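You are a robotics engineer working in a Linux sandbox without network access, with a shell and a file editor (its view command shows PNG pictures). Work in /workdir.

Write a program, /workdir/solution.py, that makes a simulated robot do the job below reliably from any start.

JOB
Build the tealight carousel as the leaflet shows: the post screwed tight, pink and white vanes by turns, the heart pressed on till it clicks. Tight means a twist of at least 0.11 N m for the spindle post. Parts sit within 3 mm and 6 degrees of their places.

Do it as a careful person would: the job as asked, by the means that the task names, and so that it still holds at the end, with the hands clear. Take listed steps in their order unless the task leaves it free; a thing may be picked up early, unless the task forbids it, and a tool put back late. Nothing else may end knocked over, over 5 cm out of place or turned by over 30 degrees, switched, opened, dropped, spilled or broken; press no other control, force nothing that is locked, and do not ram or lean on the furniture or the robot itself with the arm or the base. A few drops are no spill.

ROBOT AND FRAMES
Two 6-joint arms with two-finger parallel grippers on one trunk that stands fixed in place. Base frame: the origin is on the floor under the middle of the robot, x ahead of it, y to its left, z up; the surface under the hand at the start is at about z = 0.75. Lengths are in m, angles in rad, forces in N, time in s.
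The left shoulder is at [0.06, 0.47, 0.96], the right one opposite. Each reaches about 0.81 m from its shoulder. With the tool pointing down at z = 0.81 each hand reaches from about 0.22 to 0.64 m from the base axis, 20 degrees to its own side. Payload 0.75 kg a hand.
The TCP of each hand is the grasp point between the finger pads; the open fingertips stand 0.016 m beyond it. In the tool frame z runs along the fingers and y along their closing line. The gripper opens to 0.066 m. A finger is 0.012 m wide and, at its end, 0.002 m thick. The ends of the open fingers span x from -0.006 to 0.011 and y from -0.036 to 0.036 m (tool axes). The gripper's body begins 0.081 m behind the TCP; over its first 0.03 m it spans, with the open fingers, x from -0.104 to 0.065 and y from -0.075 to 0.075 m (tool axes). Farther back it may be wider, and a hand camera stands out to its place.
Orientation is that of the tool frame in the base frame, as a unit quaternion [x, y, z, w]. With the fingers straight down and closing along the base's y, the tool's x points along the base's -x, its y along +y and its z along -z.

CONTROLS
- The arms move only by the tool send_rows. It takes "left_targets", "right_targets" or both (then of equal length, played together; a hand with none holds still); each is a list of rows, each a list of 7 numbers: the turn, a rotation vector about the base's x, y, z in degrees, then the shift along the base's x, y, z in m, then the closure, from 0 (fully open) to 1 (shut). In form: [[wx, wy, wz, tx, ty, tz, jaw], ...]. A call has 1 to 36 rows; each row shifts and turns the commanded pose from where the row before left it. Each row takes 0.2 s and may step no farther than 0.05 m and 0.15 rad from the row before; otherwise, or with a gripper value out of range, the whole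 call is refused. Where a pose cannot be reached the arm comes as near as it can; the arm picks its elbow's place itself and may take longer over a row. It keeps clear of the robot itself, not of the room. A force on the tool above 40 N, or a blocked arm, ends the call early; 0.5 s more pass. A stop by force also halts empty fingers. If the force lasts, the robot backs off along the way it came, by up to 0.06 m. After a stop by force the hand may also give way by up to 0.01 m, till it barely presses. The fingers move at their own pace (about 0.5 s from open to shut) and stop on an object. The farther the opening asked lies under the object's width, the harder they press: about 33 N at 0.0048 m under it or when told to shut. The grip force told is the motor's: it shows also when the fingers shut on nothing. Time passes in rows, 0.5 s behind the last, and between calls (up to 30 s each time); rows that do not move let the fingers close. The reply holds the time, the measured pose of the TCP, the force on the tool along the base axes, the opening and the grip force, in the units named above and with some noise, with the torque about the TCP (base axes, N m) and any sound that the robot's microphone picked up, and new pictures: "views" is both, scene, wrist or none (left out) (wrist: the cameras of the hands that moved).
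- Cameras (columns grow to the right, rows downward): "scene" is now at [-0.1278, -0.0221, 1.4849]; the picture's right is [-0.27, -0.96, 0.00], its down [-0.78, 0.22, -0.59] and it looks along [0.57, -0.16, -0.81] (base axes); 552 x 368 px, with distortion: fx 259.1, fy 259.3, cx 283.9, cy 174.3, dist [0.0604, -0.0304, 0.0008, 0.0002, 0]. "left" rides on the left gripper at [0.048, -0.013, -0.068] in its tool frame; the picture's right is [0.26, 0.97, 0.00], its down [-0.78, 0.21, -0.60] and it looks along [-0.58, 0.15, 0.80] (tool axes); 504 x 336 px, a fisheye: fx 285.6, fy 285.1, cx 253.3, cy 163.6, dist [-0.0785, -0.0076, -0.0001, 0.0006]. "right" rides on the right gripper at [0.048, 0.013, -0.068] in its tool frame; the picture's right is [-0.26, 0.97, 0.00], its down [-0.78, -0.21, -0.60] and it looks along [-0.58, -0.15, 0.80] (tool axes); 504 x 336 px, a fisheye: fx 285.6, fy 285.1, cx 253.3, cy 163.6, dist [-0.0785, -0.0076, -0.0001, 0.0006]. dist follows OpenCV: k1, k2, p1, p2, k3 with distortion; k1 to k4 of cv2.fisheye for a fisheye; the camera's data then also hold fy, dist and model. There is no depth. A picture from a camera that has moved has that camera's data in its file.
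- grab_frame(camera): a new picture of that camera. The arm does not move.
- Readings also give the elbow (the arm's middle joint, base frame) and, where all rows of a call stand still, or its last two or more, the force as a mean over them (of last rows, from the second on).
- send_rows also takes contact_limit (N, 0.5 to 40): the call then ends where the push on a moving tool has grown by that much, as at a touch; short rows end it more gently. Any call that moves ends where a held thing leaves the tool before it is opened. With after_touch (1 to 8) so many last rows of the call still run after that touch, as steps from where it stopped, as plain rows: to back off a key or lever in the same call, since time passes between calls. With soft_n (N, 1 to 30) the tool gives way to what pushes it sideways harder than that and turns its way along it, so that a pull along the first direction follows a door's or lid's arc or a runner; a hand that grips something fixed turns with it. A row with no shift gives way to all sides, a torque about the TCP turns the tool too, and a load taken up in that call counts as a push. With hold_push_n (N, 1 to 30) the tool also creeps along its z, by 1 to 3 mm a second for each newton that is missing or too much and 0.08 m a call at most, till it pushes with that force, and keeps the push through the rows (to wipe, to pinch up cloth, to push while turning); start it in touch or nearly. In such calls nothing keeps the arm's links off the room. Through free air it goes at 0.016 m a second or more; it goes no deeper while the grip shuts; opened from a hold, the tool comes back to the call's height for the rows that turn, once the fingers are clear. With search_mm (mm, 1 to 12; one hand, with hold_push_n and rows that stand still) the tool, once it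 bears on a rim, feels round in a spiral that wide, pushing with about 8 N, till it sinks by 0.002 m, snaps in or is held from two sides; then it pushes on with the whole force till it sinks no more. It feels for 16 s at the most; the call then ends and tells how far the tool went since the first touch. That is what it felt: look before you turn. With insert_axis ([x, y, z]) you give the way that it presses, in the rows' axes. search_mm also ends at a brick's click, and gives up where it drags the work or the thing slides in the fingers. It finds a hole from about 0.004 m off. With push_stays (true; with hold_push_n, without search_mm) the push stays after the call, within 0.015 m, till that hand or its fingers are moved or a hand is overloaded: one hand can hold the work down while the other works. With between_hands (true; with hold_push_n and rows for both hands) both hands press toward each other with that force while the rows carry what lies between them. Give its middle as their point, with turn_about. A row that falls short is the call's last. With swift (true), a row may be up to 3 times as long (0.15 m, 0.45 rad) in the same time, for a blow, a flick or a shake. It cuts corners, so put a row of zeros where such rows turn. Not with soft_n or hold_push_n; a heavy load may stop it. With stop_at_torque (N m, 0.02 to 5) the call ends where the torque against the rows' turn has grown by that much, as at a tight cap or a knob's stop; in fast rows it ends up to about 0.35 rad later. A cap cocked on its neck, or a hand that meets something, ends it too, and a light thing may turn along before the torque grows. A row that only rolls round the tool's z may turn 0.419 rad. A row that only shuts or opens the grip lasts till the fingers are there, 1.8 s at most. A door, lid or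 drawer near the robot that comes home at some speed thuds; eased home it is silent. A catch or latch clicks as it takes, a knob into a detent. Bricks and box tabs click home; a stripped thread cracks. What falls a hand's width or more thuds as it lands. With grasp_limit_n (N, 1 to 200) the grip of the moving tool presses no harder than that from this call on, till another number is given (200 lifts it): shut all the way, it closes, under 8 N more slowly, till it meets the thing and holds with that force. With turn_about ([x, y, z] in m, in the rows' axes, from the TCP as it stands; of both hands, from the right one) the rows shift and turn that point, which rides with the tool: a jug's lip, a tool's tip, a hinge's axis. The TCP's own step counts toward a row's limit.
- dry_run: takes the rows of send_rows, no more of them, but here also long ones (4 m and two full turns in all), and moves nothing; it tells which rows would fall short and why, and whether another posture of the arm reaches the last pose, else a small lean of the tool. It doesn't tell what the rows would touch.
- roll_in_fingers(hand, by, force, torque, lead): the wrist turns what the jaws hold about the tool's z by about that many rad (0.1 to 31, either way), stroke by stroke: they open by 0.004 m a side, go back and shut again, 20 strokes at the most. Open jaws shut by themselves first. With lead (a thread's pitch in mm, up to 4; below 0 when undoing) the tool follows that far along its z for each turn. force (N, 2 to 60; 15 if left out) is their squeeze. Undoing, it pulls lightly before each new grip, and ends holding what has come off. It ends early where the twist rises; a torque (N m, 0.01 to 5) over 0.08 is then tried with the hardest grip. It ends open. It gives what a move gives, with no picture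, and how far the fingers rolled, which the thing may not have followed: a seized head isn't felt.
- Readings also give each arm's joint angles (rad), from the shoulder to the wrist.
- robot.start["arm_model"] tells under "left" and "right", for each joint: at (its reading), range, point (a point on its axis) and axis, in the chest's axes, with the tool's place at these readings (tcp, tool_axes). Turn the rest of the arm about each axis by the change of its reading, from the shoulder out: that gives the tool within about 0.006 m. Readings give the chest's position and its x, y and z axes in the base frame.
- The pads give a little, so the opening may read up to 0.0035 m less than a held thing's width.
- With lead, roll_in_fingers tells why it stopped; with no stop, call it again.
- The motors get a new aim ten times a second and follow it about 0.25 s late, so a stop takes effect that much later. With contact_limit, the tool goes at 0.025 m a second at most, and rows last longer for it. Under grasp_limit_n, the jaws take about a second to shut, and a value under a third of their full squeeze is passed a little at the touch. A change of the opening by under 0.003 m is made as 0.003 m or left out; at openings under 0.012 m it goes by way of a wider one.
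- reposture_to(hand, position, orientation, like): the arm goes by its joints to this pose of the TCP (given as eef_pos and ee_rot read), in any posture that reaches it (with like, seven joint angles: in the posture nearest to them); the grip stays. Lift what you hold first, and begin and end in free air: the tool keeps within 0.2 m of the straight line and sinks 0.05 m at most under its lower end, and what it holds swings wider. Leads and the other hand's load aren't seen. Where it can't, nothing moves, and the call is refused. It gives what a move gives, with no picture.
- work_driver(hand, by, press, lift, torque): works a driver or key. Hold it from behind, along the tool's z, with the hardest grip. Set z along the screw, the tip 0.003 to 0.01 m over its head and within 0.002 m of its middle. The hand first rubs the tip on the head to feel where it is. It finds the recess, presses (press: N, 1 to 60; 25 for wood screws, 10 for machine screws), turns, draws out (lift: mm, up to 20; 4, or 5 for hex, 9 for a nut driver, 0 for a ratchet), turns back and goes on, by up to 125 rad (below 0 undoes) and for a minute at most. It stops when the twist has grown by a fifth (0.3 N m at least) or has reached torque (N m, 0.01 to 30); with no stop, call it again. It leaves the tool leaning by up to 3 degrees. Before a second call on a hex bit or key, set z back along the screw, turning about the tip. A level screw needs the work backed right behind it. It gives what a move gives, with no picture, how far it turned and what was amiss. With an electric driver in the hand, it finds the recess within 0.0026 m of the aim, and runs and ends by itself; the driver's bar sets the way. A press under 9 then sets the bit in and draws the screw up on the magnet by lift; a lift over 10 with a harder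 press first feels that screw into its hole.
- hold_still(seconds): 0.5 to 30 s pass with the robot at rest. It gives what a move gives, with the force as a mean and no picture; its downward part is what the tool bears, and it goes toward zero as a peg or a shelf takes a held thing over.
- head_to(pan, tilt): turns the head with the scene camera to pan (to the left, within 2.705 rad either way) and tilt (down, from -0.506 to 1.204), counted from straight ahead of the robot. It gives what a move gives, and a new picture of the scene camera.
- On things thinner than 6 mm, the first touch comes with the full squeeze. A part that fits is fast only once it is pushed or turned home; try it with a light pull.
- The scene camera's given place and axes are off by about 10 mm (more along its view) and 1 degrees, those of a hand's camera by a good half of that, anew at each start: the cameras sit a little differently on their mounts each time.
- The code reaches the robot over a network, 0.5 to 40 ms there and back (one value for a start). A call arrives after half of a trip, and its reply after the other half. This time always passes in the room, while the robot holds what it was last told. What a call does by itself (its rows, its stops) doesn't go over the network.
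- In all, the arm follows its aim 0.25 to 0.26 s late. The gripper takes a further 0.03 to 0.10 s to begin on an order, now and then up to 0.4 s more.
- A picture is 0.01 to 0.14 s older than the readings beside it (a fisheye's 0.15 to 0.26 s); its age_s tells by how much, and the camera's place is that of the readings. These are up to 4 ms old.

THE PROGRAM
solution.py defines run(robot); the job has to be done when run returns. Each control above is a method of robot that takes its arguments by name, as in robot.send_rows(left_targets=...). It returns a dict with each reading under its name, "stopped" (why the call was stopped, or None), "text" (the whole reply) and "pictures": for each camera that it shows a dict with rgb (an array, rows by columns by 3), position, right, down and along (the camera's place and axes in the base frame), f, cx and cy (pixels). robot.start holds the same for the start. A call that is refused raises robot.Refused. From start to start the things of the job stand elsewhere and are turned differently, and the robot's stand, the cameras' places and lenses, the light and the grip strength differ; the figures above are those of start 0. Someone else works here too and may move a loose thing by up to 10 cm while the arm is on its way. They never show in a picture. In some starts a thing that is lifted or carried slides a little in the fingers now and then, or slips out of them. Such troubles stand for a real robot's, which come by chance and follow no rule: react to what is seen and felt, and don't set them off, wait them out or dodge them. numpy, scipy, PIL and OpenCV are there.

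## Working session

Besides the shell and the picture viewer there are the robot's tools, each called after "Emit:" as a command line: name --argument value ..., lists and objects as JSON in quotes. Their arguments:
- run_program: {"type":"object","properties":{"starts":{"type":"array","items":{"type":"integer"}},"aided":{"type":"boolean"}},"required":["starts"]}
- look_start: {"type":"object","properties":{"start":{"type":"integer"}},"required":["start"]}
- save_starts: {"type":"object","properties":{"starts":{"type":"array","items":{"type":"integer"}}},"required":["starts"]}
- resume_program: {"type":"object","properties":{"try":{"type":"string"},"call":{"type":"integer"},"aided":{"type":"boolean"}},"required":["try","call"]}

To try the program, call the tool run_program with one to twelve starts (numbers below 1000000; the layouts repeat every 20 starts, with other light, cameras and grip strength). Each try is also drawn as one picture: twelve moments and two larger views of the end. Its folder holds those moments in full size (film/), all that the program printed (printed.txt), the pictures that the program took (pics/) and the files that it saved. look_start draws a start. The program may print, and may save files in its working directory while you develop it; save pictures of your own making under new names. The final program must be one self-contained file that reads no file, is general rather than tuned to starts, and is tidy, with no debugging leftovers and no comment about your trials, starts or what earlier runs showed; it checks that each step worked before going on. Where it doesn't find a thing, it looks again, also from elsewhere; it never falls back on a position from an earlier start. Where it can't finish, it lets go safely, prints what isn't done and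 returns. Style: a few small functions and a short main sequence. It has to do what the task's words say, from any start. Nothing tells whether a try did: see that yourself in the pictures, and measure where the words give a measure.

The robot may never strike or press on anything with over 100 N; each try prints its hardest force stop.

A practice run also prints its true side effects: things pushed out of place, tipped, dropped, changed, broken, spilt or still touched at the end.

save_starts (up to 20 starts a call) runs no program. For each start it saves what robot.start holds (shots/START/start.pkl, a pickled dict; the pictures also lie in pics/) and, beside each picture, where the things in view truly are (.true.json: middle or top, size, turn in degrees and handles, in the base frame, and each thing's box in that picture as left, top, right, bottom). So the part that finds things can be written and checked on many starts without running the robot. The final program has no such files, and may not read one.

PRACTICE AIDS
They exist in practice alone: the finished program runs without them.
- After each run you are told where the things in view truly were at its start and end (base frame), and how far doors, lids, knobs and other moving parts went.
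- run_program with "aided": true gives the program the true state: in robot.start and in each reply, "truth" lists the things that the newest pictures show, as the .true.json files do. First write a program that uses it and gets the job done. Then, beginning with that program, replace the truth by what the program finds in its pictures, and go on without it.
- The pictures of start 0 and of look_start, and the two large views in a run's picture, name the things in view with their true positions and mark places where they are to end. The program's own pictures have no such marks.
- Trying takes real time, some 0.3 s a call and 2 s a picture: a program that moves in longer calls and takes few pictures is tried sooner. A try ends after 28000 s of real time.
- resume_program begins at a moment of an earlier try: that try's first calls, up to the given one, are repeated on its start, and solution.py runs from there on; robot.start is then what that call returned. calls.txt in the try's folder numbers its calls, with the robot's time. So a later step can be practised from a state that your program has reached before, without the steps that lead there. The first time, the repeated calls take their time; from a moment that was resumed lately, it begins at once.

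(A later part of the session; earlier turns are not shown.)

```bash
cd /workdir && cat src/a_geometry.py src/b_shapes.py
```

```text
import itertools
from collections import namedtuple
from functools import cached_property, lru_cache

import cv2
import numpy as np
from scipy.spatial import ConvexHull
from scipy.spatial.transform import Rotation

MM = 0.001
UP = np.array([0.0, 0.0, 1.0])
RANDOM = np.random.default_rng(1)


# ---------------------------------------------------------------- poses (4 x 4 matrices, angles in degrees)

def pose(position=(0, 0, 0), rotation=None):
    matrix = np.eye(4)
    matrix[:3, 3] = position
    if rotation is not None:
        matrix[:3, :3] = rotation
    return matrix


def shift(x=0.0, y=0.0, z=0.0):
    return pose((x, y, z))


def turn(axis, degrees):
    i, j = {"x": (1, 2), "y": (2, 0), "z": (0, 1)}[axis]
    c, s = np.cos(np.radians(degrees)), np.sin(np.radians(degrees))
    matrix = np.eye(4)
    matrix[i, i], matrix[i, j], matrix[j, i], matrix[j, j] = c, -s, s, c
    return matrix


def inverse(a):
    return pose(-a[:3, :3].T @ a[:3, 3], a[:3, :3].T)


def place(a, points):
    """Points moved by a pose, or by each of many poses."""
    return np.asarray(points) @ a[..., :3, :3].swapaxes(-1, -2) + (a[:3, 3] if a.ndim == 2 else a[:, None, :3, 3])


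def nudged(a, step):
    """The pose shifted by step[:3] and turned about its own origin by the rotation vector step[3:]."""
    return pose(a[:3, 3] + step[:3], cv2.Rodrigues(np.array(step[3:], float))[0] @ a[:3, :3])


def search(score, guess, doubt, rounds=7, count=200):
    """The pose with the highest score, found by drawing poses ever closer round the best ones so far."""
    mean = np.zeros(6)
    for _ in range(rounds):
        steps, poses = RANDOM.multivariate_normal(mean, doubt, count), np.tile(guess, (count, 1, 1))
        poses[:, :3, :3] = Rotation.from_rotvec(steps[:, 3:]).as_matrix() @ guess[:3, :3]
        poses[:, :3, 3] += steps[:, :3]
        best = steps[np.argsort(-score(poses))[:count // 8]]
        mean, doubt = best.mean(0), 0.8 * np.cov(best.T) + 0.2 * doubt
    return nudged(guess, mean)


def difference(a, b):
    """The step that nudges b into a."""
    return np.r_[a[:3, 3] - b[:3, 3], Rotation.from_matrix(a[:3, :3] @ b[:3, :3].T).as_rotvec()]


def unit(v):
    return v / np.maximum(np.linalg.norm(v, axis=-1, keepdims=True), 1e-12)


def heading(v):
    return np.degrees(np.arctan2(v[1], v[0]))


def angle(u, v):
    return np.degrees(np.arccos(np.clip(unit(u) @ unit(v), -1, 1)))


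def wrap(degrees, period=360.0):
    return (degrees + period / 2) % period - period / 2


def ramp(x, low, high):
    return np.clip((x - low) / (high - low), 0, 1)


# ---------------------------------------------------------------- shapes (outlines in mm, results in m)

def circle(radius, sides=32, phase=0.0):
    a = np.radians(phase) + np.arange(sides) * 2 * np.pi / sides
    return radius * np.c_[np.cos(a), np.sin(a)]


def box(x0, x1, y0, y1):
    return np.array([[x0, y0], [x1, y0], [x1, y1], [x0, y1]], float)


class Piece:
    """A convex body between two outlines, with points along its edges.

    A "solid" hides what is behind it, a "wall" does not, a "bore" is a wall seen from within
    and a "mark" is the rim of a hole in a top face. Edges without a colour are not looked for.
    """

    def __init__(self, outline, low, high, colour=None, at=np.eye(4), kind="solid", spacing=1.5, top=None):
        order = -1 if kind in ("bore", "mark") else 1
        lower, upper = (np.c_[ring, np.full(len(ring), z)][::order] for ring, z in ((outline, low), (outline if top is None else top, high)))
        sides = unit(np.cross(np.roll(upper, -1, 0) - lower, upper - np.roll(lower, -1, 0)))
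        rows = []
        for i, side in enumerate(sides):
            edges = [(upper[i], upper[i + 1 - len(sides)], UP, side)]
            if kind != "mark":
                edges += [(lower[i], lower[i + 1 - len(sides)], -UP, side), (lower[i], upper[i], sides[i - 1], side)]
            for start, end, first, second in edges:
                count = max(1, round(np.linalg.norm(end - start) / spacing))
                rows += [(start + (end - start) * (k + 0.5) / count, unit(end - start), first, second) for k in range(count)]
        rows = np.array(rows)
        self.points = place(at, rows[:, 0] * MM)
        self.tangent, self.first, self.second = (rows[:, k] @ at[:3, :3].T for k in (1, 2, 3))
        self.corners = place(at, np.r_[lower, upper] * MM)
        self.normals = np.r_[sides, [UP, -UP]] @ at[:3, :3].T
        self.extent = (self.normals @ self.corners.T).max(1)
        self.middle = self.corners.mean(0)
        self.radius = np.linalg.norm(self.corners - self.middle, axis=1).max()
        self.colour, self.kind = colour, kind

    def crossed(self, points, eye, margin):
        """Which of the lines from the points to the eye pass through the body."""
        aside = np.sum((self.middle - eye) ** 2) - (unit(points - eye) @ (self.middle - eye)) ** 2
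        near = np.flatnonzero((aside < (self.radius + 2 * abs(margin)) ** 2) & (self.distance(eye) > 12 * MM))
        depth = self.extent + margin - points[near] @ self.normals.T
        rate = (eye - points[near]) @ self.normals.T
        t = depth / np.where(np.abs(rate) < 1e-9, 1e-9, rate)
        hit = np.zeros(len(points), bool)
        hit[near] = np.where(rate < 0, t, 0).max(1) < np.where(rate < 0, 1, t).min(1)
        return hit

    def skin(self, area=25 * MM ** 2):
        """The colour, points spread evenly over the surface, and their normals scaled to the area that each stands for."""
        hull = ConvexHull(self.corners)
        a, b, c = self.corners[hull.simplices].swapaxes(0, 1)
        count = int(hull.area / area) + 1
        faces = np.searchsorted(np.cumsum(np.linalg.norm(np.cross(b - a, c - a), axis=1) / 2), (np.arange(count) + 0.5) * hull.area / count)
        u, v = (np.arange(count)[:, None] * step % 1 for step in (0.75488, 0.56984))
        u, v = np.where(u + v > 1, 1 - u, u), np.where(u + v > 1, 1 - v, v)
        return self.colour, a[faces] + u * (b - a)[faces] + v * (c - a)[faces], hull.equations[faces, :3] * hull.area / count

    def distance(self, points):
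        return (points @ self.normals.T - self.extent).max(-1)


class Shape:
    def __init__(self, *pieces):
        self.pieces = pieces
        self.bodies = [piece for piece in pieces if piece.kind in ("solid", "wall")]
        self.solids = [piece for piece in pieces if piece.kind == "solid"]
        for name in ("points", "tangent", "first", "second", "corners"):
            setattr(self, name, np.concatenate([getattr(piece, name) for piece in pieces]))
        self.colour = np.concatenate([[piece.colour or ""] * len(piece.points) for piece in pieces])
        self.marks = np.concatenate([[piece.kind == "mark"] * len(piece.points) for piece in pieces])
        self.middle = (self.corners.min(0) + self.corners.max(0)) / 2
        self.radius = np.linalg.norm(self.corners - self.middle, axis=1).max()

    @cached_property
    def skin(self):
        return [piece.skin() for piece in self.solids if piece.colour not in (None, "any")]

    def outline(self, eye):
        """The edge points that stand out against something of another colour."""
        first, second = (np.einsum("ij,ij->i", normal, eye - self.points) > 0 for normal in (self.first, self.second))
        seen = np.flatnonzero(np.where(self.marks, first, first != second) & (self.colour != ""))
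        for solid in self.solids:
            alike = (self.colour[seen] == solid.colour) & ~self.marks[seen]
            seen = seen[~solid.crossed(self.points[seen] + (self.points[seen] - eye) * alike[:, None], eye, -0.05 * MM)]
        return seen

    def hides(self, points, eye, margin):
        return np.any([solid.crossed(points, eye, margin) for solid in self.solids], 0)


def clearance(a, a_pose, b, b_pose, enough):
    """The gap between two shapes, up to enough; below zero where they overlap."""
    to_b = inverse(b_pose) @ a_pose
    if np.linalg.norm(place(to_b, a.middle) - b.middle) > a.radius + b.radius + enough:
        return enough
    middles, radii = place(to_b, [p.middle for p in a.bodies]), np.array([p.radius for p in a.bodies])
    for other in b.bodies:
        for k in np.flatnonzero(other.distance(middles) - radii < enough):
            own = a.bodies[k]
            enough = min(enough, other.distance(place(to_b, own.points)).min(), own.distance(place(inverse(to_b), other.points)).min())
    return enough


def vane_shape(colour):
    half = np.array([(26, 4), (40.3, 17), (68, 20.8), (76, 12)])
    return Shape(Piece(box(-3.5, 3.5, -3.5, 3.5), -13, 0, "beige"), Piece(box(-4.2, 27.7, -4.8, 4.8), 0, 12.6, colour),
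                 Piece(np.r_[half * [1, -1], half[::-1]], -0.9, 0.9, colour, shift(z=6.4 * MM) @ turn("x", 28)))


@lru_cache(None)
def hand_shape(gap_mm):
    """The gripper in its tool frame. Only the fingers' edges are looked for."""
    pieces = [Piece(box(-30, 28, -75, 75), -110, -72, spacing=6), Piece(box(-40, 38, -36, 36), -140, -76, spacing=6),
              Piece(box(36, 63, -26, 26), -102, -70, spacing=6), Piece(box(-111, -40, -23, 23), -145, -95, spacing=6),
              Piece(box(-32, 30, -36, 36), -230, -140, spacing=10)]
    for sign in (1, -1):
        def section(x0, x1, y0, y1):
            return box(x0, x1, *sorted((sign * (gap_mm / 2 + y0), sign * (gap_mm / 2 + y1))))

        pieces += [Piece(section(-21.3, 19.3, 5.3, 25.7), -40, 14.9, "dark", top=section(-1.55, 8.3, -0.15, 1.75)),
                   Piece(section(-29, 33, 6, 32), -66, -39, spacing=4, top=section(-22, 24, 5, 29))]
    return Shape(*pieces)


RINGS = [turn("z", 45 + 90 * k) @ shift(54 * MM, 0, 16 * MM) for k in range(4)]
BLOCKS = [shift(-70 * MM, y * MM) for y in (-294, -232, -170, 170, 232, 294)]
SOCKETS = [turn("z", 60 * k) @ shift(21 * MM, 0, 18 * MM) for k in range(6)]
BOARD = Shape(Piece(box(-190, 150, -380, 380), -0.02, 0, "teal", kind="wall", spacing=8),
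              *[Piece(box(-w, w, -w, w), 0, 20, "beige", at, kind) for at in BLOCKS for w, kind in ((12.3, "solid"), (3.75, "mark"))])
PLINTH = Shape(Piece(circle(84, 64), 0, 15, "grey", spacing=4), Piece(circle(83, 64), 15, 16, "grey", spacing=4),
               Piece(circle(11), 16, 20.3, "gold"), Piece(circle(4, 16), 20.3, 32.3, "gold"),
               *[Piece(circle(r), 0, 6.4, "gold", at, kind) for at in RINGS for r, kind in ((22.6, "wall"), (20, "bore"))])
KIT = Shape(*BOARD.pieces, *PLINTH.pieces)
TEALIGHT = Shape(Piece(circle(18.9, 48), 0, 15.9, spacing=4), Piece(circle(18.7, 48), 15.9, 16, "wax", spacing=2.5), Piece(circle(0.8, 4), 16, 23))
POST = Shape(Piece(circle(11.8), 0, 15.3, "gold"), Piece(circle(6.7), 15.3, 76.7, "gold"), Piece(circle(12.1), 76.7, 95.4, "gold"),
             Piece(circle(2.8, 16), 95.4, 137, "any"))
HUB = Shape(Piece(circle(33, 6, 30), 0, 18, "brown"), Piece(circle(3.5, 16), 0, 18, "brown", kind="mark"),
            *[Piece(box(-3.82, 3.82, -3.82, 3.82), -18, 0, "brown", at, "mark") for at in SOCKETS])
HEART = Shape(Piece(circle(7.9, 24), 0, 18, "gold"),
              *[Piece(outline, -6.2, 6.2, "red", turn("x", 90)) for outline in (
                  circle(7.3, 24) + [7.6, 35.1], circle(7.3, 24) + [-7.6, 35.1], [(0, 18.3), (12.3, 29.1), (0, 35.1), (-12.3, 29.1)])])
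CAROUSEL = Shape(Piece(circle(14, 8), 20, 160, spacing=6), Piece(circle(100, 20), 128, 157, spacing=8))
FOREARM_SHAPE = Shape(Piece(circle(34, 6), 0, 310, spacing=20))
VANES = {colour: vane_shape(colour) for colour in ("pink", "white")}
ROOM = Shape(Piece(box(-190, 150, -380, 380), -30, -2, spacing=100), Piece(box(-400, 500, -600, 600), -200, -11, spacing=200),
             Piece(box(235, 400, -280, 280), -9, 275, spacing=30))
```

```bash
cd /workdir && cat src/c_vision.py src/d_arm.py
```

```text
# ---------------------------------------------------------------- pictures

def colour_maps(rgb):
    """How much each pixel looks like each material."""
    r, g, b = cv2.split(cv2.GaussianBlur(rgb, (0, 0), 0.7))
    total = r + g + b + 30
    red, yellow, light = (r - g) / total, (g - b) / total, (r + g + b) / 3
    neutral = 1 - ramp(np.hypot(red, yellow), 0.04, 0.08)
    return dict(
        pink=ramp(red, 0.04, 0.12) * ramp(-yellow, -0.01, 0.02),
        red=ramp(red, 0.17, 0.27) * ramp(-yellow, -0.03, 0.0),
        wax=ramp(light, 110, 150) * ramp(-yellow, -0.03, -0.005) * ramp(-red, -0.14, -0.1) * ramp(red, -0.05, -0.02),
        gold=ramp(yellow, 0.06, 0.14),
        beige=ramp(yellow, 0.02, 0.06) * ramp(red, -0.04, 0.0),
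        brown=ramp(0.85 * red - yellow, -0.003, 0.012) * ramp(yellow, 0.0, 0.03) * ramp(-light, -200, -160),
        white=neutral * ramp(light, 60, 110),
        grey=ramp(red, -0.09, -0.05),
        teal=ramp(-red, 0.04, 0.09),
        dark=neutral * ramp(-light, -130, -90),
        any=np.ones_like(r))


def sample(image, pixels):
    pixels = pixels.astype(np.float32)
    return cv2.remap(image, pixels[..., 0], pixels[..., 1], cv2.INTER_LINEAR, borderMode=cv2.BORDER_REPLICATE)


class View:
    """A picture, the pose of its camera and the things (shape, pose) that may stand in the way."""

    def __init__(self, picture, at, screens=()):
        self.rgb = picture["rgb"].astype(np.float32)
        self.maps = colour_maps(self.rgb)
        self.focal = np.array([picture["f"], picture["fy"]])
        self.centre = np.array([picture["cx"], picture["cy"]])
        self.lens, self.fisheye = picture["dist"], picture["model"] == "fisheye"
        self.pose, self.screens = at, list(screens)

    def pixels(self, local):
        """Where points given in the camera's frame appear."""
        off = np.maximum(np.hypot(local[..., 0], local[..., 1]), 1e-9)
        theta = np.minimum(np.arctan2(off, local[..., 2]), 1.5 if self.fisheye else 1.0)
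        r, terms = (theta, self.lens[:4]) if self.fisheye else (np.tan(theta), self.lens[:2])
        return self.centre + self.focal * local[..., :2] * (r * np.polyval(np.r_[terms[::-1], 1], r * r) / off)[..., None]

    def project(self, points):
        return self.pixels(place(inverse(self.pose), points))

    def inside(self, pixels):
        framed = np.all((pixels > 3) & (pixels < np.array(self.rgb.shape[1::-1]) - 4), -1)
        return framed & (np.linalg.norm((pixels - self.centre) / self.focal, axis=-1) < 0.97)

    def evidence(self, colour, points):
        """From 1 where the picture has that colour at the points to -1 where it has another; 0 where it cannot tell."""
        pixels = self.project(points)
        return (2 * sample(self.maps[colour], pixels) - 1) * (1 - sample(self.maps["dark"], pixels)) * self.inside(pixels)

    def shows(self, points, screens=()):
        seen = self.inside(self.project(points))
        for shape, at in [*self.screens, *screens]:
            back = inverse(at)
            seen[seen] = ~shape.hides(place(back, points[seen]), place(back, self.pose[:3, 3]), 0.7 * MM)
        return seen


def find_edges(view, shape, at, seen, reach):
    """Looks across the expected edges for the real ones: their pixels, normals (shorter at close range) and weights."""
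    local = inverse(view.pose) @ at
    points, marks = shape.points[seen], shape.marks[seen, None]
    pixels = view.pixels(place(local, points))
    along = view.pixels(place(local, points + 1e-4 * shape.tangent[seen])) - pixels
    outward = view.pixels(place(local, points + 1e-4 * (shape.first[seen] * ~marks + shape.second[seen]))) - pixels
    normal = unit(along[:, ::-1] * [1, -1])
    normal *= np.sign(np.einsum("ij,ij->i", normal, outward) + 1e-12)[:, None]
    offsets = np.arange(-reach - 3, reach + 4)
    lines = pixels[:, None] + offsets[:, None] * normal[:, None]
    rgb, member = sample(view.rgb, lines), np.zeros(lines.shape[:2], np.float32)
    for colour in set(shape.colour[seen]):
        rows = shape.colour[seen] == colour
        member[rows] = sample(view.maps[colour], lines[rows])

    def moved(values, by):
        return values[:, 3 + by:4 + by + 2 * reach]

    step = moved(rgb, -1) - moved(rgb, 1) + 0.5 * (moved(rgb, -2) - moved(rgb, 2))
    contrast = np.linalg.norm(step, axis=2)
    peak = (contrast >= np.roll(contrast, 1, 1)) & (contrast >= np.roll(contrast, -1, 1))
    within, without = np.maximum(moved(member, -2), moved(member, -3)), np.minimum(moved(member, 2), moved(member, 3))
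    score = within * np.where(marks, step.sum(2) > 0, 1 - 0.85 * without) * np.minimum(contrast, 150) * peak
    best = np.argmax(score * np.exp(-0.5 * (offsets[3:-3] / (0.8 * reach)) ** 2), 1)
    rows = np.arange(len(seen))
    window = rgb[rows[:, None], best[:, None] + np.arange(1, 6)]
    slope = np.maximum(np.einsum("ijk,ik->ij", window[:, :-1] - window[:, 1:], unit(step[rows, best])), 0) ** 1.5
    offset = best - reach + slope @ [-1.5, -0.5, 0.5, 1.5] / (slope.sum(1) + 1e-6)
    closeness = np.maximum(0.14 / np.linalg.norm(place(local, points), axis=1), 1)
    return pixels + offset[:, None] * normal, normal / closeness[:, None], ramp(score[rows, best], 12, 50)


Fit = namedtuple("Fit", "pose doubt support count")


def fit(views, shape, guess, doubt, reaches=(8, 5, 3, 2), screens=()):
    """Lays the shape's edges on those in the pictures. doubt is the covariance of the guess."""
    at, stiffness = guess, np.linalg.inv(doubt)
    for reach in reaches:
        found = []
        for view in views:
            seen = shape.outline((inverse(at) @ view.pose)[:3, 3])
            seen = seen[view.shows(place(at, shape.points[seen]), screens)]
            if len(seen) > 3:
                found.append((view, shape.points[seen], *find_edges(view, shape, at, seen, reach)))
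        if not found:
            return Fit(guess, doubt, 0.0, 0)

        def misses(trial):
            return np.concatenate([np.einsum("ij,ij->i", v.project(place(trial, p)) - pixels, n) for v, p, pixels, n, _ in found])

        weight = np.concatenate([f[4] for f in found])
        share = np.concatenate([np.full(len(f[4]), 1 / (0.5 + f[4].sum() / 150)) for f in found])
        miss = misses(at)
        slopes = np.array([misses(nudged(at, 1e-5 * axis)) - miss for axis in np.eye(6)]).T / 1e-5
        for scale in np.maximum(0.5, reach / np.array([2, 4, 8, 16])):
            trust = weight * share / (1 + (miss / scale) ** 2) / max(1, scale) ** 2
            information = slopes.T @ (slopes * trust[:, None]) + stiffness
            at = nudged(at, -np.linalg.solve(information, slopes.T @ (trust * miss) + stiffness @ difference(at, guess)))
            miss = misses(at)
    return Fit(at, np.linalg.inv(information), np.mean(weight * (np.abs(miss) < 1.2)), len(miss))


def coverage(views, shape, poses):
    """How many pixels of its own colours the shape covers in each of the poses, less those of other colours."""
    total = np.zeros(len(poses))
    for colour, spots, areas in shape.skin:
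        points, facing = place(poses, spots), areas @ poses[:, :3, :3].swapaxes(1, 2)
        for view in views:
            sight = view.pose[:3, 3] - points
            size = np.maximum(np.einsum("ijk,ijk->ij", facing, sight), 0) / np.einsum("ijk,ijk->ij", sight, sight) ** 1.5
            total += (view.evidence(colour, points) * size).sum(1) * view.focal.prod()
    return total


def spread(mm, degrees):
    """The covariance of a pose that is known to about so many mm and degrees."""
    return np.diag(np.r_[np.broadcast_to(mm, 3) * MM, np.radians(np.broadcast_to(degrees, 3))] ** 2)


def camera_of(picture):
    return pose(picture["position"], Rotation.from_matrix(np.c_[picture["right"], picture["down"], picture["along"]]).as_matrix())


# ---------------------------------------------------------------- the arms

SHOULDERS = {"left": np.array([0.06, 0.47, 0.96]), "right": np.array([0.06, -0.47, 0.96])}
UPPER_ARM, FOREARM, HAND = 0.30594, 0.3, 0.1997
SOFTNESS = np.array([0.16, 0.16, 0.16, 0.7, 0.55, 0.7])  # degrees for each N m
OPEN = 0.066
TIP = np.array([3.4, 0.0, 14.9]) * MM


def aim(azimuth, tilt, roll=0.0):
    """A tool that points down, swung by tilt towards azimuth."""
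    return turn("z", azimuth) @ turn("y", 180 - tilt) @ turn("z", roll)


def forward(side, q):
    return (pose(SHOULDERS[side]) @ turn("z", q[0]) @ turn("y", q[1]) @ shift(z=UPPER_ARM) @ turn("y", q[2]) @ shift(z=FOREARM)
            @ turn("z", q[3]) @ turn("y", q[4]) @ turn("z", q[5]) @ shift(z=HAND))


def joints(side, tool):
    """The joint angles for a tool pose, or for each of many."""
    x, y, z = np.moveaxis(tool[..., :3, 3] - HAND * tool[..., :3, 2] - SHOULDERS[side], -1, 0)
    elbow = np.arccos(np.clip((x * x + y * y + z * z - UPPER_ARM ** 2 - FOREARM ** 2) / (2 * UPPER_ARM * FOREARM), -1, 1))
    waist = np.arctan2(y, x)
    lean = np.arctan2(np.hypot(x, y), z) - np.arctan2(FOREARM * np.sin(elbow), UPPER_ARM + FOREARM * np.cos(elbow))
    cw, sw, cp, sp = (f(a)[..., None] for a in (waist, lean + elbow) for f in (np.cos, np.sin))
    ahead, aside, up = cw * tool[..., 0, :3] + sw * tool[..., 1, :3], cw * tool[..., 1, :3] - sw * tool[..., 0, :3], tool[..., 2, :3]
    across, along = cp * ahead - sp * up, sp * ahead + cp * up
    wrist = np.arctan2(aside[..., 2], across[..., 2]), np.arccos(np.clip(along[..., 2], -1, 1)), np.arctan2(along[..., 1], -along[..., 0])
    return np.degrees(np.stack([waist, lean, elbow, *wrist], -1))


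def weight_on(q):
    """Roughly the torque (N m) with which the arm's own weight turns each joint."""
    s = np.sin(np.radians([q[1], q[1] + q[2], q[3], q[4]]))
    c = np.cos(np.radians([q[1], q[1] + q[2], q[3], q[4]]))
    elbow = 3.7 * s[1] + 0.8 * (s[1] * c[3] + c[1] * c[2] * s[3])
    return np.array([0, 6.1 * s[0] + elbow, elbow, -0.8 * s[1] * s[2] * s[3], 0.8 * (s[1] * c[2] * c[3] + c[1] * s[3]), 0])


class Calibration:
    """Where a tool and its camera truly are on the board, given the readings. Learned from every picture.

    The state holds the errors of the shoulder's place, the joints' zeros and their sag, of the camera's mount,
    and what is left over in the present posture.
    """

    LEFT_OVER = np.diag(spread(0.3, 0.06))

    def __init__(self, side, board, mount):
        self.side, self.root, self.mount = side, inverse(board) @ pose(SHOULDERS[side]), mount
        self.state, self.pictures = np.zeros(30), 0
        self.doubt = np.diag(np.r_[np.diag(spread((20, 20, 4), (0.4, 0.4, 2))), np.square([0.1, 1.5, 1.5, 3, 3, 4]),
                                   np.square([0.01, 0.1, 0.15, 0.5, 0.5, 0.01]), np.diag(spread(7, 0.9)), self.LEFT_OVER])

    def tool(self, q, state=None):
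        x = self.state if state is None else state
        arm = pose(-SHOULDERS[self.side]) @ forward(self.side, q + x[6:12] + x[12:18] * weight_on(q))
        return nudged(nudged(self.root, x[:6]) @ arm, x[24:])

    def lens(self, state=None):
        return nudged(self.mount, (self.state if state is None else state)[18:24])

    def rough_joints(self, tools):
        return joints(self.side, pose(SHOULDERS[self.side]) @ inverse(nudged(self.root, self.state[:6])) @ tools) - self.state[6:12]

    def joints(self, tool):
        q = self.rough_joints(nudged(tool, -self.state[24:]))
        return q - self.state[12:18] * weight_on(q - self.state[12:18] * weight_on(q))

    def forget(self, degrees):
        kept = np.r_[np.ones(24), np.full(6, np.exp(-degrees / 40))]
        self.state, self.doubt = self.state * kept, self.doubt * np.outer(kept, kept)
        self.doubt[24:, 24:] += np.diag(self.LEFT_OVER) * (1 - kept[-1] ** 2)

    def expected(self, camera):
        """How the state moves what a camera at camera(state) sees, and the covariance of that."""
        at = camera(self.state)
        slopes = np.array([difference(at @ inverse(camera(self.state + 1e-5 * axis)), np.eye(4)) for axis in np.eye(30)]).T / 1e-5
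        return slopes, slopes @ self.doubt @ slopes.T

    def learn(self, view, shape, camera, reaches, at=np.eye(4)):
        """Corrects the state by a known shape; camera(state) is the camera's pose in that shape's frame."""
        view.pose = camera(self.state)
        slopes, expected = self.expected(camera)
        found = fit([view], shape, at, expected, reaches)
        if found.support > 0.3 and found.count > 40:
            gain = self.doubt @ slopes.T @ np.linalg.inv(expected)
            self.state = self.state + gain @ difference(found.pose, np.eye(4))
            self.doubt = self.doubt - gain @ (expected - found.doubt) @ gain.T
        view.pose = camera(self.state)
        return found


def sag(q):
    """How far (degrees) the arm's weight pulls each joint off its command."""
    return weight_on(q) * SOFTNESS


def best_shift(cost):
    """The shift of up to about 2 cm with the least cost, found on ever finer grids."""
    best = np.zeros(3)
    for size in (2.5 * MM, 0.8 * MM, 0.2 * MM, 0.05 * MM):
        trials = best + size * np.mgrid[-6:7, -6:7, -6:7].reshape(3, -1).T
        best = trials[np.argmin(cost(trials))]
    return best


class Arm:
    """One arm. A joint follows its command only once that has crossed the joint's play, so each move leads by that much."""

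    def __init__(self, robot, side, board):
        self.robot, self.side, self.jaw = robot, side, 0.0
        self.read(robot.start)
        self.command = forward(side, self.q - sag(self.q))
        self.widths = np.array([0.32, 0.8, 0.6, 0.28, 0.16, 0.36])
        self.unsure = np.array([np.diag([0.5, 0.2 * width]) ** 2 for width in self.widths])
        self.calibration = Calibration(side, board, inverse(self.reading) @ camera_of(robot.start["pictures"][side]))
        self.shoulder = self.calibration.root[:3, 3]

    def read(self, reply):
        self.reply, self.gap = reply, reply[self.side + "_finger_gap"]
        mirror = 1 if self.side == "right" else -1
        counts = np.degrees(np.delete(reply[self.side + "_joint angles"], 2)) * [mirror, 1, 1, mirror, 1, mirror] + [0, 11.24, -11.15, 0, 0, 0]
        self.reading = pose(reply[self.side + "_eef_pos"], forward(self.side, counts)[:3, :3])
        self.q = joints(self.side, self.reading)

    @property
    def pose(self):
        return self.calibration.tool(self.q)

    @property
    def shape(self):
        return hand_shape(round(self.gap / MM))

    def limbs(self, tool, gap):
        """The hand and the forearm at a tool pose."""
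        q = self.calibration.rough_joints(tool) + self.calibration.state[6:12]
        elbow = nudged(self.calibration.root, self.calibration.state[:6]) @ turn("z", q[0]) @ turn("y", q[1]) @ shift(z=UPPER_ARM) @ turn("y", q[2])
        return [(hand_shape(round(gap / MM)), tool), (FOREARM_SHAPE, elbow)]

    def play(self, q):
        return self.widths * [1, 0.2 + weight_on(q)[1] / 9, 1, 1, 1, 1]

    def send(self, commands, **options):
        """Plays commanded poses as rows. Returns whether all of them ran."""
        start, rows = self.q, []
        for command in commands:
            step = difference(command, self.command)
            count = int(max(np.linalg.norm(step[:3]) / 0.048, np.linalg.norm(step[3:]) / 0.145)) + 1
            rows += [[*np.degrees(step[3:] / count).round(6).tolist(), *(step[:3] / count).tolist(), self.jaw]] * count
            self.command = command
        for k in range(0, len(rows), 36):
            self.read(self.robot.send_rows(**{self.side + "_targets": rows[k:k + 36]}, **options))
            if self.reply["stopped"]:
                self.command = forward(self.side, self.q - sag(self.q))
                self.unsure[:, 0, 0] += 1
                break
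        moved = np.linalg.norm(self.q - start)
        self.unsure[:, 0, 0] += min(moved, 60) / 600
        self.calibration.forget(moved)
        return not self.reply["stopped"]

    def correct(self, ways, misses, noise):
        """Joints that were pushed show where the command truly stands and how wide their play is."""
        slopes = np.c_[np.abs(ways), -ways]
        spreads = np.einsum("jab,jb->ja", self.unsure, slopes)
        gains = spreads / ((slopes * spreads).sum(1) + np.square(noise))[:, None]
        self.unsure -= gains[:, :, None] * spreads[:, None]
        self.command = forward(self.side, joints(self.side, self.command) + gains[:, 0] * misses)
        self.widths = np.maximum(self.widths + gains[:, 1] * misses, 0.1)

    def swing(self, path, free=True, rest=True):
        """Runs through joint angles and rests in the middle of the play. Only a free move teaches the arm its play."""
        last, commands = self.q, []
        for goal in path:
            stride = difference(forward(self.side, goal), forward(self.side, last))
            count = int(max(np.linalg.norm(stride[:3]) / 0.035, np.linalg.norm(stride[3:]) / 0.12, np.abs(goal - last).max() / 12)) + 1
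            ways = np.sign(goal - last) * (np.abs(goal - last) > 0.12)
            commands += [q - sag(q) + ways * self.play(q) for q in np.linspace(last, goal, count + 1)[1:]]
            last = goal
        commands += ([commands[-1]] * 2 + [last - sag(last)]) * rest
        done = self.send([forward(self.side, q) for q in commands])
        note("      swing", self.side, free, self.q - last, ways)  # dev
        if done and free:
            self.correct(ways, self.q - last, [0.08, 0.1, 0.15, 0.2, 0.2, 0.2])
        return done

    def line(self, goal, free=True, pace=0.008):
        """Takes the tool along a straight line."""
        start = self.pose
        step = difference(goal, start)
        count = int(max(np.linalg.norm(step[:3]) / pace, np.linalg.norm(step[3:]) / 0.06)) + 1
        return self.swing([self.calibration.joints(nudged(start, step * k / count)) for k in range(1, count + 1)], free)

    def slide(self, offset, point=TIP, free=True, pace=0.003):
        """Shifts a point of the tool by a few mm. The command does not turn, which keeps the motors' aim steadier."""
        q, command, commands, play = self.q, self.command, [], self.play(self.q)
        start = place(self.calibration.tool(q), point)
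        count = int(np.linalg.norm(offset) / pace) + 1
        for k in range(1, count + 1):
            here = place(self.calibration.tool(q), point)
            lever = self.lever(q, point)
            slack = joints(self.side, command) + sag(q) - q
            rates = np.array([joints(self.side, pose(MM * axis) @ command) + sag(q) - q - slack for axis in np.eye(3)]) / MM

            def moves(shifts):
                pull = slack + shifts @ rates
                return pull - np.clip(pull, -play, play)

            def tension(shifts):
                return (((slack + shifts @ rates) / play) ** 4).sum(-1)

            wanted = start + np.multiply(offset, k / count) - here
            step = best_shift(lambda s: ((moves(s) @ lever - wanted) ** 2).sum(-1) / MM ** 2 + 0.02 * (moves(s) ** 2).sum(-1) + 1e-4 * tension(s))
            command, moved = pose(step) @ command, moves(step)
            q, slack = q + moved, slack + step @ rates - moved
            commands.append(command)
        ways, before = np.sign(moved) * (np.abs(moved) > 0.005), self.q
        done = self.send(commands + [command] * 2 + [pose(best_shift(tension)) @ command])
        if done and free:
            self.unsure[:, 0, 0] += 0.03 ** 2
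            self.correct(np.where(np.abs(self.q - q) > 0.12, np.sign(self.q - before), ways), self.q - q, [0.06, 0.08, 0.16, 0.1, 0.14, 0.1])
        return done

    def trim(self, goal, point, within, tries=6):
        """Brings a point of the tool to within so many mm (level, upright) of where the goal pose has it."""
        for _ in range(tries):
            miss = place(goal, point) - place(self.pose, point)
            note("      trim", miss * 1000, np.array(self.reply[self.side + "_ft_force"]), self.widths)  # dev
            if np.hypot(*miss[:2]) < within[0] * MM and abs(miss[2]) < within[1] * MM:
                return True
            self.slide(miss, point) if np.linalg.norm(miss) < 5 * MM else self.line(goal)
        return False

    def lever(self, q, point):
        """How far each joint moves a point of the tool for each degree."""
        here = place(self.calibration.tool(q), point)
        return np.array([place(self.calibration.tool(q + axis / 100), point) - here for axis in np.eye(6)]) * 100

    def press(self, q, point, newtons):
        """Presses straight down with a point of the tool, by leading each joint as far as its share of the load bends it."""
        torques = np.degrees(self.lever(q, point) @ -UP) * newtons
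        self.send([forward(self.side, q - sag(q) + SOFTNESS * torques + np.tanh(3 * torques) * self.play(q))] * 3)

    def grip(self, gap, force=200):
        self.jaw = float(np.clip(1 - gap / OPEN, 0, 1))
        self.send([self.command], grasp_limit_n=force)
```

```bash
cd /workdir && cat src/e_parts.py src/f_cell.py src/g_plan.py
```

```text
# ---------------------------------------------------------------- finding the parts

Grasp = namedtuple("Grasp", "tool width fits")
Kind = namedtuple("Kind", "name shape colour count sure force grasps rests leans yaws rolls", defaults=[(0,)])


def pinches(point, width, frames, leans, fits=True, rolls=(0,)):
    """Grasps with the fingertips at a point (mm) of the part. Those that fit serve to set it into its place."""
    return [Grasp(pose(np.multiply(point, MM)) @ frame @ aim(0, lean, roll) @ pose(-TIP), width * MM, fits)
            for frame in frames for lean in leans for roll in rolls]


def about(start, step):
    return [turn("z", yaw) for yaw in range(start, 360, step)]


def lying(roll, pitch=0):
    return turn("y", pitch) @ turn("x", roll)


LEVEL = [np.eye(4)]
EITHER_WAY = (0, 180)
VANE_GRASPS = (pinches((3, 0, 4.5), 9.6, LEVEL, (-44, -36, -28, -20), True, EITHER_WAY)
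               + pinches((3, 0, 4.5), 9.6, LEVEL, (0, 15, 30), False, EITHER_WAY)
               + pinches((17, 0, 4.5), 9.6, LEVEL, (-30, -15, 0, 15), False, EITHER_WAY)
               + pinches((17, 0, 8.1), 9.6, [lying(180)], (-15, 0, 15), False, EITHER_WAY)
               + pinches((16, 1.5, 6.3), 12.6, [lying(90)], (-30, -15, 0, 15, 30), False, EITHER_WAY)
               + pinches((24, 1.5, 6.3), 12.6, [lying(90)], (-30, -15, 0, 15, 30), False, EITHER_WAY)
               + pinches((58, -5.3, 3.6), 1.8, [lying(118)], (-25, 0, 25), False, EITHER_WAY)
               + pinches((16, -1.5, 6.3), 12.6, [lying(-90)], (-15, 0, 15), False, EITHER_WAY))
HEART_GRASPS = [grasp for sign in (1, -1) for grasp in (
    pinches((0, 1.5 * sign, 8.5), 15.8, [turn("z", 90 * sign)], (36, 44, 52), True, EITHER_WAY)
    + pinches((0, 1.5 * sign, 8.5), 15.8, [turn("z", 90 * sign)], (70, 85, 100, 115, 130, 142), False, EITHER_WAY)
    + pinches((0, 2 * sign, 21), 42.4, [lying(90 * sign)], (-48, -35, -20, 20, 35, 48), False, EITHER_WAY))]
KINDS = {kind.name: kind for kind in (
    Kind("plinth", PLINTH, "grey", 1, 0.62, 0, [], [], LEVEL, range(0, 90, 15)),
    Kind("post", POST, "gold", 1, 0.62, 200, pinches((0, 0, 82), 24.2, about(0, 15), (32, 38, 45)), LEVEL, LEVEL, [0]),
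    Kind("hub", HUB, "brown", 1, 0.62, 200, pinches((0, 0, 7), 57.2, about(30, 60), (15, 25, 32, 40, 48)), LEVEL, LEVEL, range(0, 60, 15)),
    Kind("heart", HEART, "red", 1, 0.62, 200, HEART_GRASPS, [lying(94), lying(-94)], [lying(94)], range(0, 360, 20)),
    *[Kind(colour + " vane", VANES[colour], colour, 3, 0.75, 200, VANE_GRASPS, [lying(-38, 11), lying(-74, -6), lying(31), lying(133)],
           [lying(roll) for roll in range(-165, 180, 30)], range(0, 360, 15), (0, 12, -12, -25)) for colour in VANES],
    Kind("tealight", TEALIGHT, "wax", 4, 0.82, 14, pinches((0, 0, 10.5), 38, about(0, 20), (0, 12, 24, 34)), LEVEL, LEVEL, [0]))}


def grounded(shape, at):
    """The pose raised or lowered till the shape just touches the board."""
    return shift(z=-place(at, shape.corners)[:, 2].min()) @ at


def seeds(views, kind, count):
    """The small spots on and round the board that have the part's colour in most pictures."""
    grid = np.mgrid[-260:221:4, -480:481:4].transpose(1, 2, 0) * MM
    merit, found = np.zeros(grid.shape[:2]), []
    for height in (60 * MM,) if kind.name == "post" else (3 * MM, 14 * MM, 26 * MM):
        evidence = np.array([view.evidence(kind.colour, np.dstack([grid, np.full(grid.shape[:2], height)])) for view in views])
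        agreement = cv2.GaussianBlur(evidence.sum(0) / (np.abs(evidence).sum(0) + 1), (0, 0), 1.0)
        merit = np.maximum(merit, np.minimum(cv2.morphologyEx(agreement, cv2.MORPH_TOPHAT, np.ones((14, 14))), agreement + 0.7))
    merit[(grid[..., 0] > 0.19) | (np.linalg.norm(grid, axis=2) < 92 * MM) & (kind.colour in ("white", "wax", "gold"))] = 0
    while len(found) < count and merit.max() > 0.3:
        peak = np.argmax(merit)
        blobs = cv2.connectedComponents((merit > 0.55 * merit.max()).astype(np.uint8))[1]
        away = np.linalg.norm(grid - grid.reshape(-1, 2)[peak], axis=2)
        found.append(grid[(blobs == blobs.flat[peak]) & (away < 1.6 * kind.shape.radius)].mean(0))
        merit[np.minimum(away, np.linalg.norm(grid - found[-1], axis=2)) < 25 * MM] = 0
    return found


def weigh(views, kind, guess):
    """The fit from this guess and its merit."""
    found = fit(views, kind.shape, guess, spread(4, 10), (10, 7, 5, 3, 2), [(BOARD, np.eye(4))])
    sunk = ramp(-clearance(kind.shape, found.pose, ROOM, np.eye(4), 0), 0, 4 * MM)
    return (1 - 0.7 * sunk) * found.support ** 3 * coverage(views, kind.shape, found.pose[None])[0] / max(len(views), 1), kind, found


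def examine(views, kind, spot):
    """The poses in which a part of this kind best explains what the pictures show round a spot."""
    views = [view for view in views if view.shows(np.array([[*spot, 0.015]]))[0]]
    views = sorted(views, key=lambda view: np.linalg.norm(view.pose[:2, 3] - spot))[:5]
    middle = np.concatenate([spots for colour, spots, _ in kind.shape.skin if colour == kind.colour]).mean(0)
    poses = [turn("z", yaw) @ lean for lean in kind.leans for yaw in kind.yaws]
    poses = np.array([shift(*spot - place(at, middle)[:2]) @ grounded(kind.shape, at) for at in poses])
    scores, options = coverage(views, kind.shape, poses), []
    for attempt in range(8):
        if views and np.isfinite(scores.max()) and (attempt < 2 or 0.22 < max(option[2].support for option in options) < 0.8):
            guess = poses[np.argmax(scores)]
            scores[np.einsum("ijk,jk->i", poses[:, :3, :3], guess[:3, :3]) > 2.2] = -np.inf
            at = search(lambda trials: coverage(views, kind.shape, trials @ pose(-middle)), guess @ pose(middle), spread(7, 12), 6, 80)
            options.append(weigh(views, kind, at @ pose(-middle)))
            if "vane" in kind.name and options[-1][2].support > 0.45:
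                options.append(weigh(views, kind, options[-1][2].pose @ shift(z=12.8 * MM) @ turn("x", 180)))
    return options


class Part:
    """A thing of the kit. Its pose is kept relative to what carries it: a hand, another part or (None) the board."""

    def __init__(self, kind, at):
        self.kind, self.shape, self.at, self.on = kind, kind.shape, at, None

    @property
    def pose(self):
        return self.on.pose @ self.at if self.on else self.at

    @property
    def middle(self):
        return place(self.pose, self.shape.middle)

    @property
    def held(self):
        return isinstance(self.on, Arm)

    def put(self, at, on=None):
        self.at, self.on = inverse(on.pose) @ at if on else at, on


def find_parts(views, known):
    """The parts that the pictures show and that the known ones still lack: the clear ones at once, then the best of the rest."""
    def lacking(kind):
        return kind.count - sum(part.kind is kind for part in parts)

    def admit(options, slack):
        for merit, kind, found in sorted(options, key=lambda option: -option[0]):
            new = Part(kind, found.pose)
            if merit > 0 and found.support > kind.sure - slack and lacking(kind) and all(np.linalg.norm(new.middle - p.middle) > 0.024 for p in parts):
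                new.found = merit, found
                parts.append(new)

    parts, unclear = list(known), []
    for kind in filter(lacking, KINDS.values()):
        for spot in seeds(views, kind, 20):
            taken = [np.linalg.norm(place(p.pose, p.shape.points)[:, :2] - spot, axis=1).min() < 0.012 for p in parts if p.kind is kind]
            if lacking(kind) and not any(taken):
                options = examine(views, kind, spot)
                admit(options, 0.0)
                unclear += options
    admit(unclear, 0.12)
    return parts[len(known):]


# ---------------------------------------------------------------- the work cell (frame: the board's top under the plinth's middle)

class Trouble(Exception):
    """A step did not come off as planned."""


def strain(q):
    """How awkward a posture is; infinite where the arm cannot work in it."""
    _, lean, elbow, twist, pitch, roll = np.moveaxis(q, -1, 0)
    works = (lean < 78) & (elbow > 25) & (elbow < 150) & (np.abs(twist) < 125) & (pitch > 13) & (pitch < 120) & (np.abs(roll) < 162)
    return np.where(works, 3 * ramp(-elbow, -50, -25) ** 2 + 3 * ramp(-pitch, -30, -13) ** 2 + (twist / 90) ** 2 + (roll / 160) ** 4, np.inf)


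def viewpoint(target, rotation, distance):
    """The tool pose from which the hand's camera sees the target just beyond the fingertips."""
    return pose(target) @ rotation @ shift(*-(np.array([0.048, 0, -0.068]) + distance * unit(np.array([-0.42, 0, 0.9]))))


def find_board(view, guess, doubt):
    """The pose near guess that puts the teal board and the gap of its plinth where the picture has them."""
    grid = np.mgrid[-232:193:14, -420:421:14].reshape(2, -1).T
    radius = np.linalg.norm(grid, axis=1)
    spots = np.c_[grid, 12.0 * (radius < 84)] * MM
    weights = np.where((np.abs(grid - [-20, 0]) < [170, 380]).all(1) & (radius > 84), 1.0, -1.0) * np.where(np.abs(radius - 84) < 30, 3, 1)
    return search(lambda poses: view.evidence("teal", place(poses, spots)) @ weights, guess, doubt, 8, 300)


class Cell:
    """The two arms and what is known of the things on the board."""

    def __init__(self, robot):
        self.robot, self.plinth, self.parts = robot, Part(KINDS["plinth"], np.eye(4)), []
        picture = robot.head_to(pan=0.0, tilt=0.9)["pictures"]["scene"]
        view = View(picture, camera_of(picture))
        self.board = board = find_board(view, shift(0.5, 0, 0.759), spread((70, 100, 0.1), (0.01, 0.01, 8)))
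        self.arms = {side: Arm(robot, side, board) for side in SHOULDERS}

    def other(self, arm):
        return self.arms["left" if arm.side == "right" else "right"]

    def room_for(self, shape, at, enough, ignoring=()):
        things = [(ROOM, np.eye(4)), (BOARD, np.eye(4))] + [(p.shape, p.pose) for p in self.parts if p not in ignoring and not p.held]
        for thing in things:
            enough = clearance(shape, at, *thing, enough)
        return enough

    def bulk(self, arm, tool):
        """The forearm, the hand and its load at a tool pose."""
        return arm.limbs(tool, arm.gap) + [(p.shape, tool @ p.at) for p in self.parts if p.on is arm]

    def leeway(self, arm, tool, enough):
        """How far the hand and its load keep from everything at a tool pose; the other hand counts as wider than it is."""
        other = self.other(arm)
        for load in self.bulk(arm, tool):
            enough = self.room_for(*load, enough)
            for thing in self.bulk(other, other.pose):
                enough = clearance(*load, *thing, enough + 0.025) - 0.025
        return enough

    def travel(self, arm, goal):
        """Takes the hand to a pose in free air: straight through the joint angles or by way of higher places."""
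        def above(tool, height):
            inward = unit((arm.shoulder - tool[:3, 3]) * [1, 1, 0])
            options = [arm.calibration.joints(pose(height * UP + k * inward) @ tool) for k in (0, 0.02, 0.05, 0.1)]
            return next((q for q in options if q[2] > 25), options[-1])

        def passable(path, margin):
            return all(self.leeway(arm, arm.calibration.tool(q), margin + MM) >= margin for start, end in zip(path, path[1:])
                       for q in np.linspace(start, end, int(np.abs(end - start).max() / 2.5) + 2)[1:])

        ends = min(self.leeway(arm, tool, 0.02) for tool in (arm.pose, goal))
        heights = sorted(itertools.product((0, 0.04, 0.09, 0.16), repeat=2), key=sum)
        for margin, (first, last) in itertools.product((ends - 3 * MM, min(ends - 3 * MM, 6 * MM)), heights):
            path = [arm.q] + [above(tool, h) for tool, h in ((arm.pose, first), (goal, last)) if h] + [arm.calibration.joints(goal)]
            if passable(path, margin):
                if not arm.swing(path[1:]):
                    raise Trouble("the %s arm was stopped on its way" % arm.side)
                return
        raise Trouble("the %s arm finds no free way" % arm.side)

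    def park(self, arm):
        sign = np.sign(arm.shoulder[1])
        aside = pose(arm.shoulder * [1, 1, 0] + [0.26, -0.02 * sign, 0.25]) @ aim(-5 * sign, 0)
        if np.linalg.norm(difference(aside, arm.pose)[:3]) > 0.03:
            self.travel(arm, aside)

    def look(self, *arms):
        """Takes a picture with each of these hands and tunes their calibration by it."""
        reply = self.robot.send_rows(views="wrist", **{arm.side + "_targets": [[0.0] * 6 + [arm.jaw]] for arm in arms})
        for arm in self.arms.values():
            arm.read(reply)
        return [self.register(arm, reply["pictures"][arm.side]) for arm in arms]

    def register(self, arm, picture):
        view, known = View(picture, np.eye(4)), arm.calibration
        if known.pictures < 6 and arm.gap > 0.06:
            known.learn(view, arm.shape, known.lens, (5, 3, 2) if known.pictures else (30, 20, 12, 8, 5, 3, 2))

        def camera(state):
            return known.tool(arm.q, state) @ known.lens(state)

        view.pose = camera(known.state)
        view.screens = [(a.shape, a.pose) for a in self.arms.values()] + [(p.shape, p.pose) for p in self.parts]
        if not known.pictures:
            doubt = known.doubt
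            known.learn(view, KIT, camera, (12, 8, 5, 3, 2), find_board(view, np.eye(4), 3 * known.expected(camera)[1]))
            known.doubt = doubt
        view.found = known.learn(view, BOARD if self.parts else KIT, camera, (16, 12, 8, 5, 3, 2) if known.pictures < 4 else (5, 3, 2))
        view.screens = [(a.shape, a.pose) for a in self.arms.values()]
        known.pictures += view.found.support > 0.3
        return view

    def survey(self):
        """Pictures of the whole board, beginning with the plinth from several sides."""
        views = []
        for arm in self.arms.values():
            self.park(self.other(arm))
            arm.grip(OPEN)
            sign, towards = np.sign(arm.shoulder[1]), heading(-arm.shoulder)
            stations = [(0, 0, towards, 18, 0, 0.27), (0, 0, towards, 25, 60, 0.25), (0, 0, towards + 25 * sign, 20, -60, 0.25),
                        (-140, 90, towards / 2, -8, 0, 0.27), (-130, 280, 0, -10, 0, 0.27), (-30, 340, -50 * sign, -15, 0, 0.27),
                        (40, 310, 0, -5, 0, 0.27), (-10, 180, towards, -5, 0, 0.27), (70, 110, towards, 12, 0, 0.28)]
            for x, y, azimuth, tilt, roll, distance in stations:
                options = [viewpoint([x * MM, sign * y * MM, 0], aim(azimuth, tilt + more, roll), distance + farther)
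                           for farther in (0, 0.04, 0.08) for more in (0, 6, 12, 20)]
                for tool in options:
                    if strain(arm.calibration.joints(tool)) < 3 and self.leeway(arm, tool, 0.021) > 0.02:
                        self.travel(arm, tool)
                        views += self.look(arm)
                        break
        return views


# ---------------------------------------------------------------- choosing grasps

Carry = namedtuple("Carry", "arm grasp gap roll to final")


def rolled(degrees):
    """A vane turns like this about its bar when fingers shut on it askew, or let it go short of its rest."""
    return shift(z=6.3 * MM) @ turn("x", degrees) @ shift(z=-6.3 * MM)


def resting_places(cell, part):
    """Poses on free spots of the board in which the part could be put down for a new grasp."""
    shape = part.shape
    things = np.concatenate([BOARD.points[BOARD.points[:, 2] > MM]] + [place(p.pose, p.shape.points) for p in cell.parts if p is not part])
    spots = [spot for spot in itertools.product(np.arange(-0.13, 0.111, 0.04), np.arange(-0.32, 0.321, 0.04))
             if np.linalg.norm(spot) > 0.15 and np.linalg.norm(things[:, :2] - spot, axis=1).min() > shape.radius + 0.006]
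    poses = [grounded(shape, yaw @ rest @ pose(-shape.middle)) for rest in part.kind.rests for yaw in about(0, 20)]
    return [shift(*spot) @ at for spot in spots for at in poses]


def hold_costs(poses, arm, grasp, gap, floor):
    """How awkward the grasp is with the part in each of the poses."""
    tools, costs = poses @ grasp.tool, np.full(len(poses), np.inf)
    fair = np.flatnonzero(tools[:, 2, 2] < -0.45)
    fair = fair[(tools[fair, 2, :3] @ hand_shape(round(gap / MM)).corners.T).min(1) + tools[fair, 2, 3] > floor[fair]]
    costs[fair] = strain(arm.calibration.rough_joints(tools[fair]))
    return costs


def graspable(cell, part, at, arm, grasp, gap, margin):
    """Whether the open hand can come in and out with the part lying at a pose."""
    return all(cell.room_for(*limb, 2 * margin, [part]) >= margin for back in (0, 0.012, 0.03, 0.05)
               for limb in arm.limbs(at @ grasp.tool @ shift(z=-back), gap))


def plan(cell, part, goals, fitting=True):
    """The first carry on the easiest way to one of the goals, where need be by putting the part down and grasping it anew."""
    holds, rolls, places = list(itertools.product(cell.arms.values(), part.kind.grasps)), part.kind.rolls, resting_places(cell, part)
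    for stops, spare, margin in (([], 11 * MM, 4 * MM), (places, 11 * MM, 4 * MM), (places, 7 * MM, MM)):
        poses = np.array([part.pose, *goals, *stops])
        final = np.isin(np.arange(len(poses)), np.arange(len(goals)) + 1)
        gaps = [min(grasp.width + spare, OPEN) for _, grasp in holds]
        floor = np.where(np.arange(len(poses)), 2 * MM, -9 * MM)
        costs = np.dstack([np.transpose([hold_costs(poses @ rolled(roll), *hold, gap, floor) for hold, gap in zip(holds, gaps)])
                           + (roll / 14) ** 2 for roll in rolls])
        costs[final, :, 1:] = np.inf
        costs[np.ix_(final, [fitting and not grasp.fits for _, grasp in holds])] = np.inf
        best, checked = costs.min(2), set()
        while route := [(p, h, costs[p, h].argmin()) for p, h in easiest(best, final)]:
            for p, h, r in route:
                if (p, h, r) not in checked and not (final[p] and fitting):
                    checked.add((p, h, r))
                    if not graspable(cell, part, poses[p] @ rolled(rolls[r]), *holds[h], gaps[h], margin):
                        costs[p, h, r] = np.inf
                        best[p, h] = costs[p, h].min()
                        break
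            else:
                (_, h, first), (p, _, second) = route[:2]
                return Carry(*holds[h], gaps[h], rolled(rolls[first]), poses[p] @ rolled(rolls[second]), final[p])
    raise Trouble("no grasp takes the %s to its place" % part.kind.name)


def easiest(costs, final, carries=4):
    """The cheapest chain of (pose, hold) pairs that leads from the first pose to a final one."""
    ahead = [np.where(final, 0.0, np.inf)]
    for _ in range(carries):
        ahead.append(np.minimum(ahead[0], (costs + (costs + ahead[-1][:, None]).min(0)).min(1) + 4))
    p, route = 0, []
    while np.isfinite(ahead.pop()[p]) and not final[p]:
        totals = costs[p] + costs + ahead[-1][:, None]
        to, h = np.unravel_index(np.argmin(totals), totals.shape)
        route += [(p, h), (to, h)]
        p = to
    return route
```

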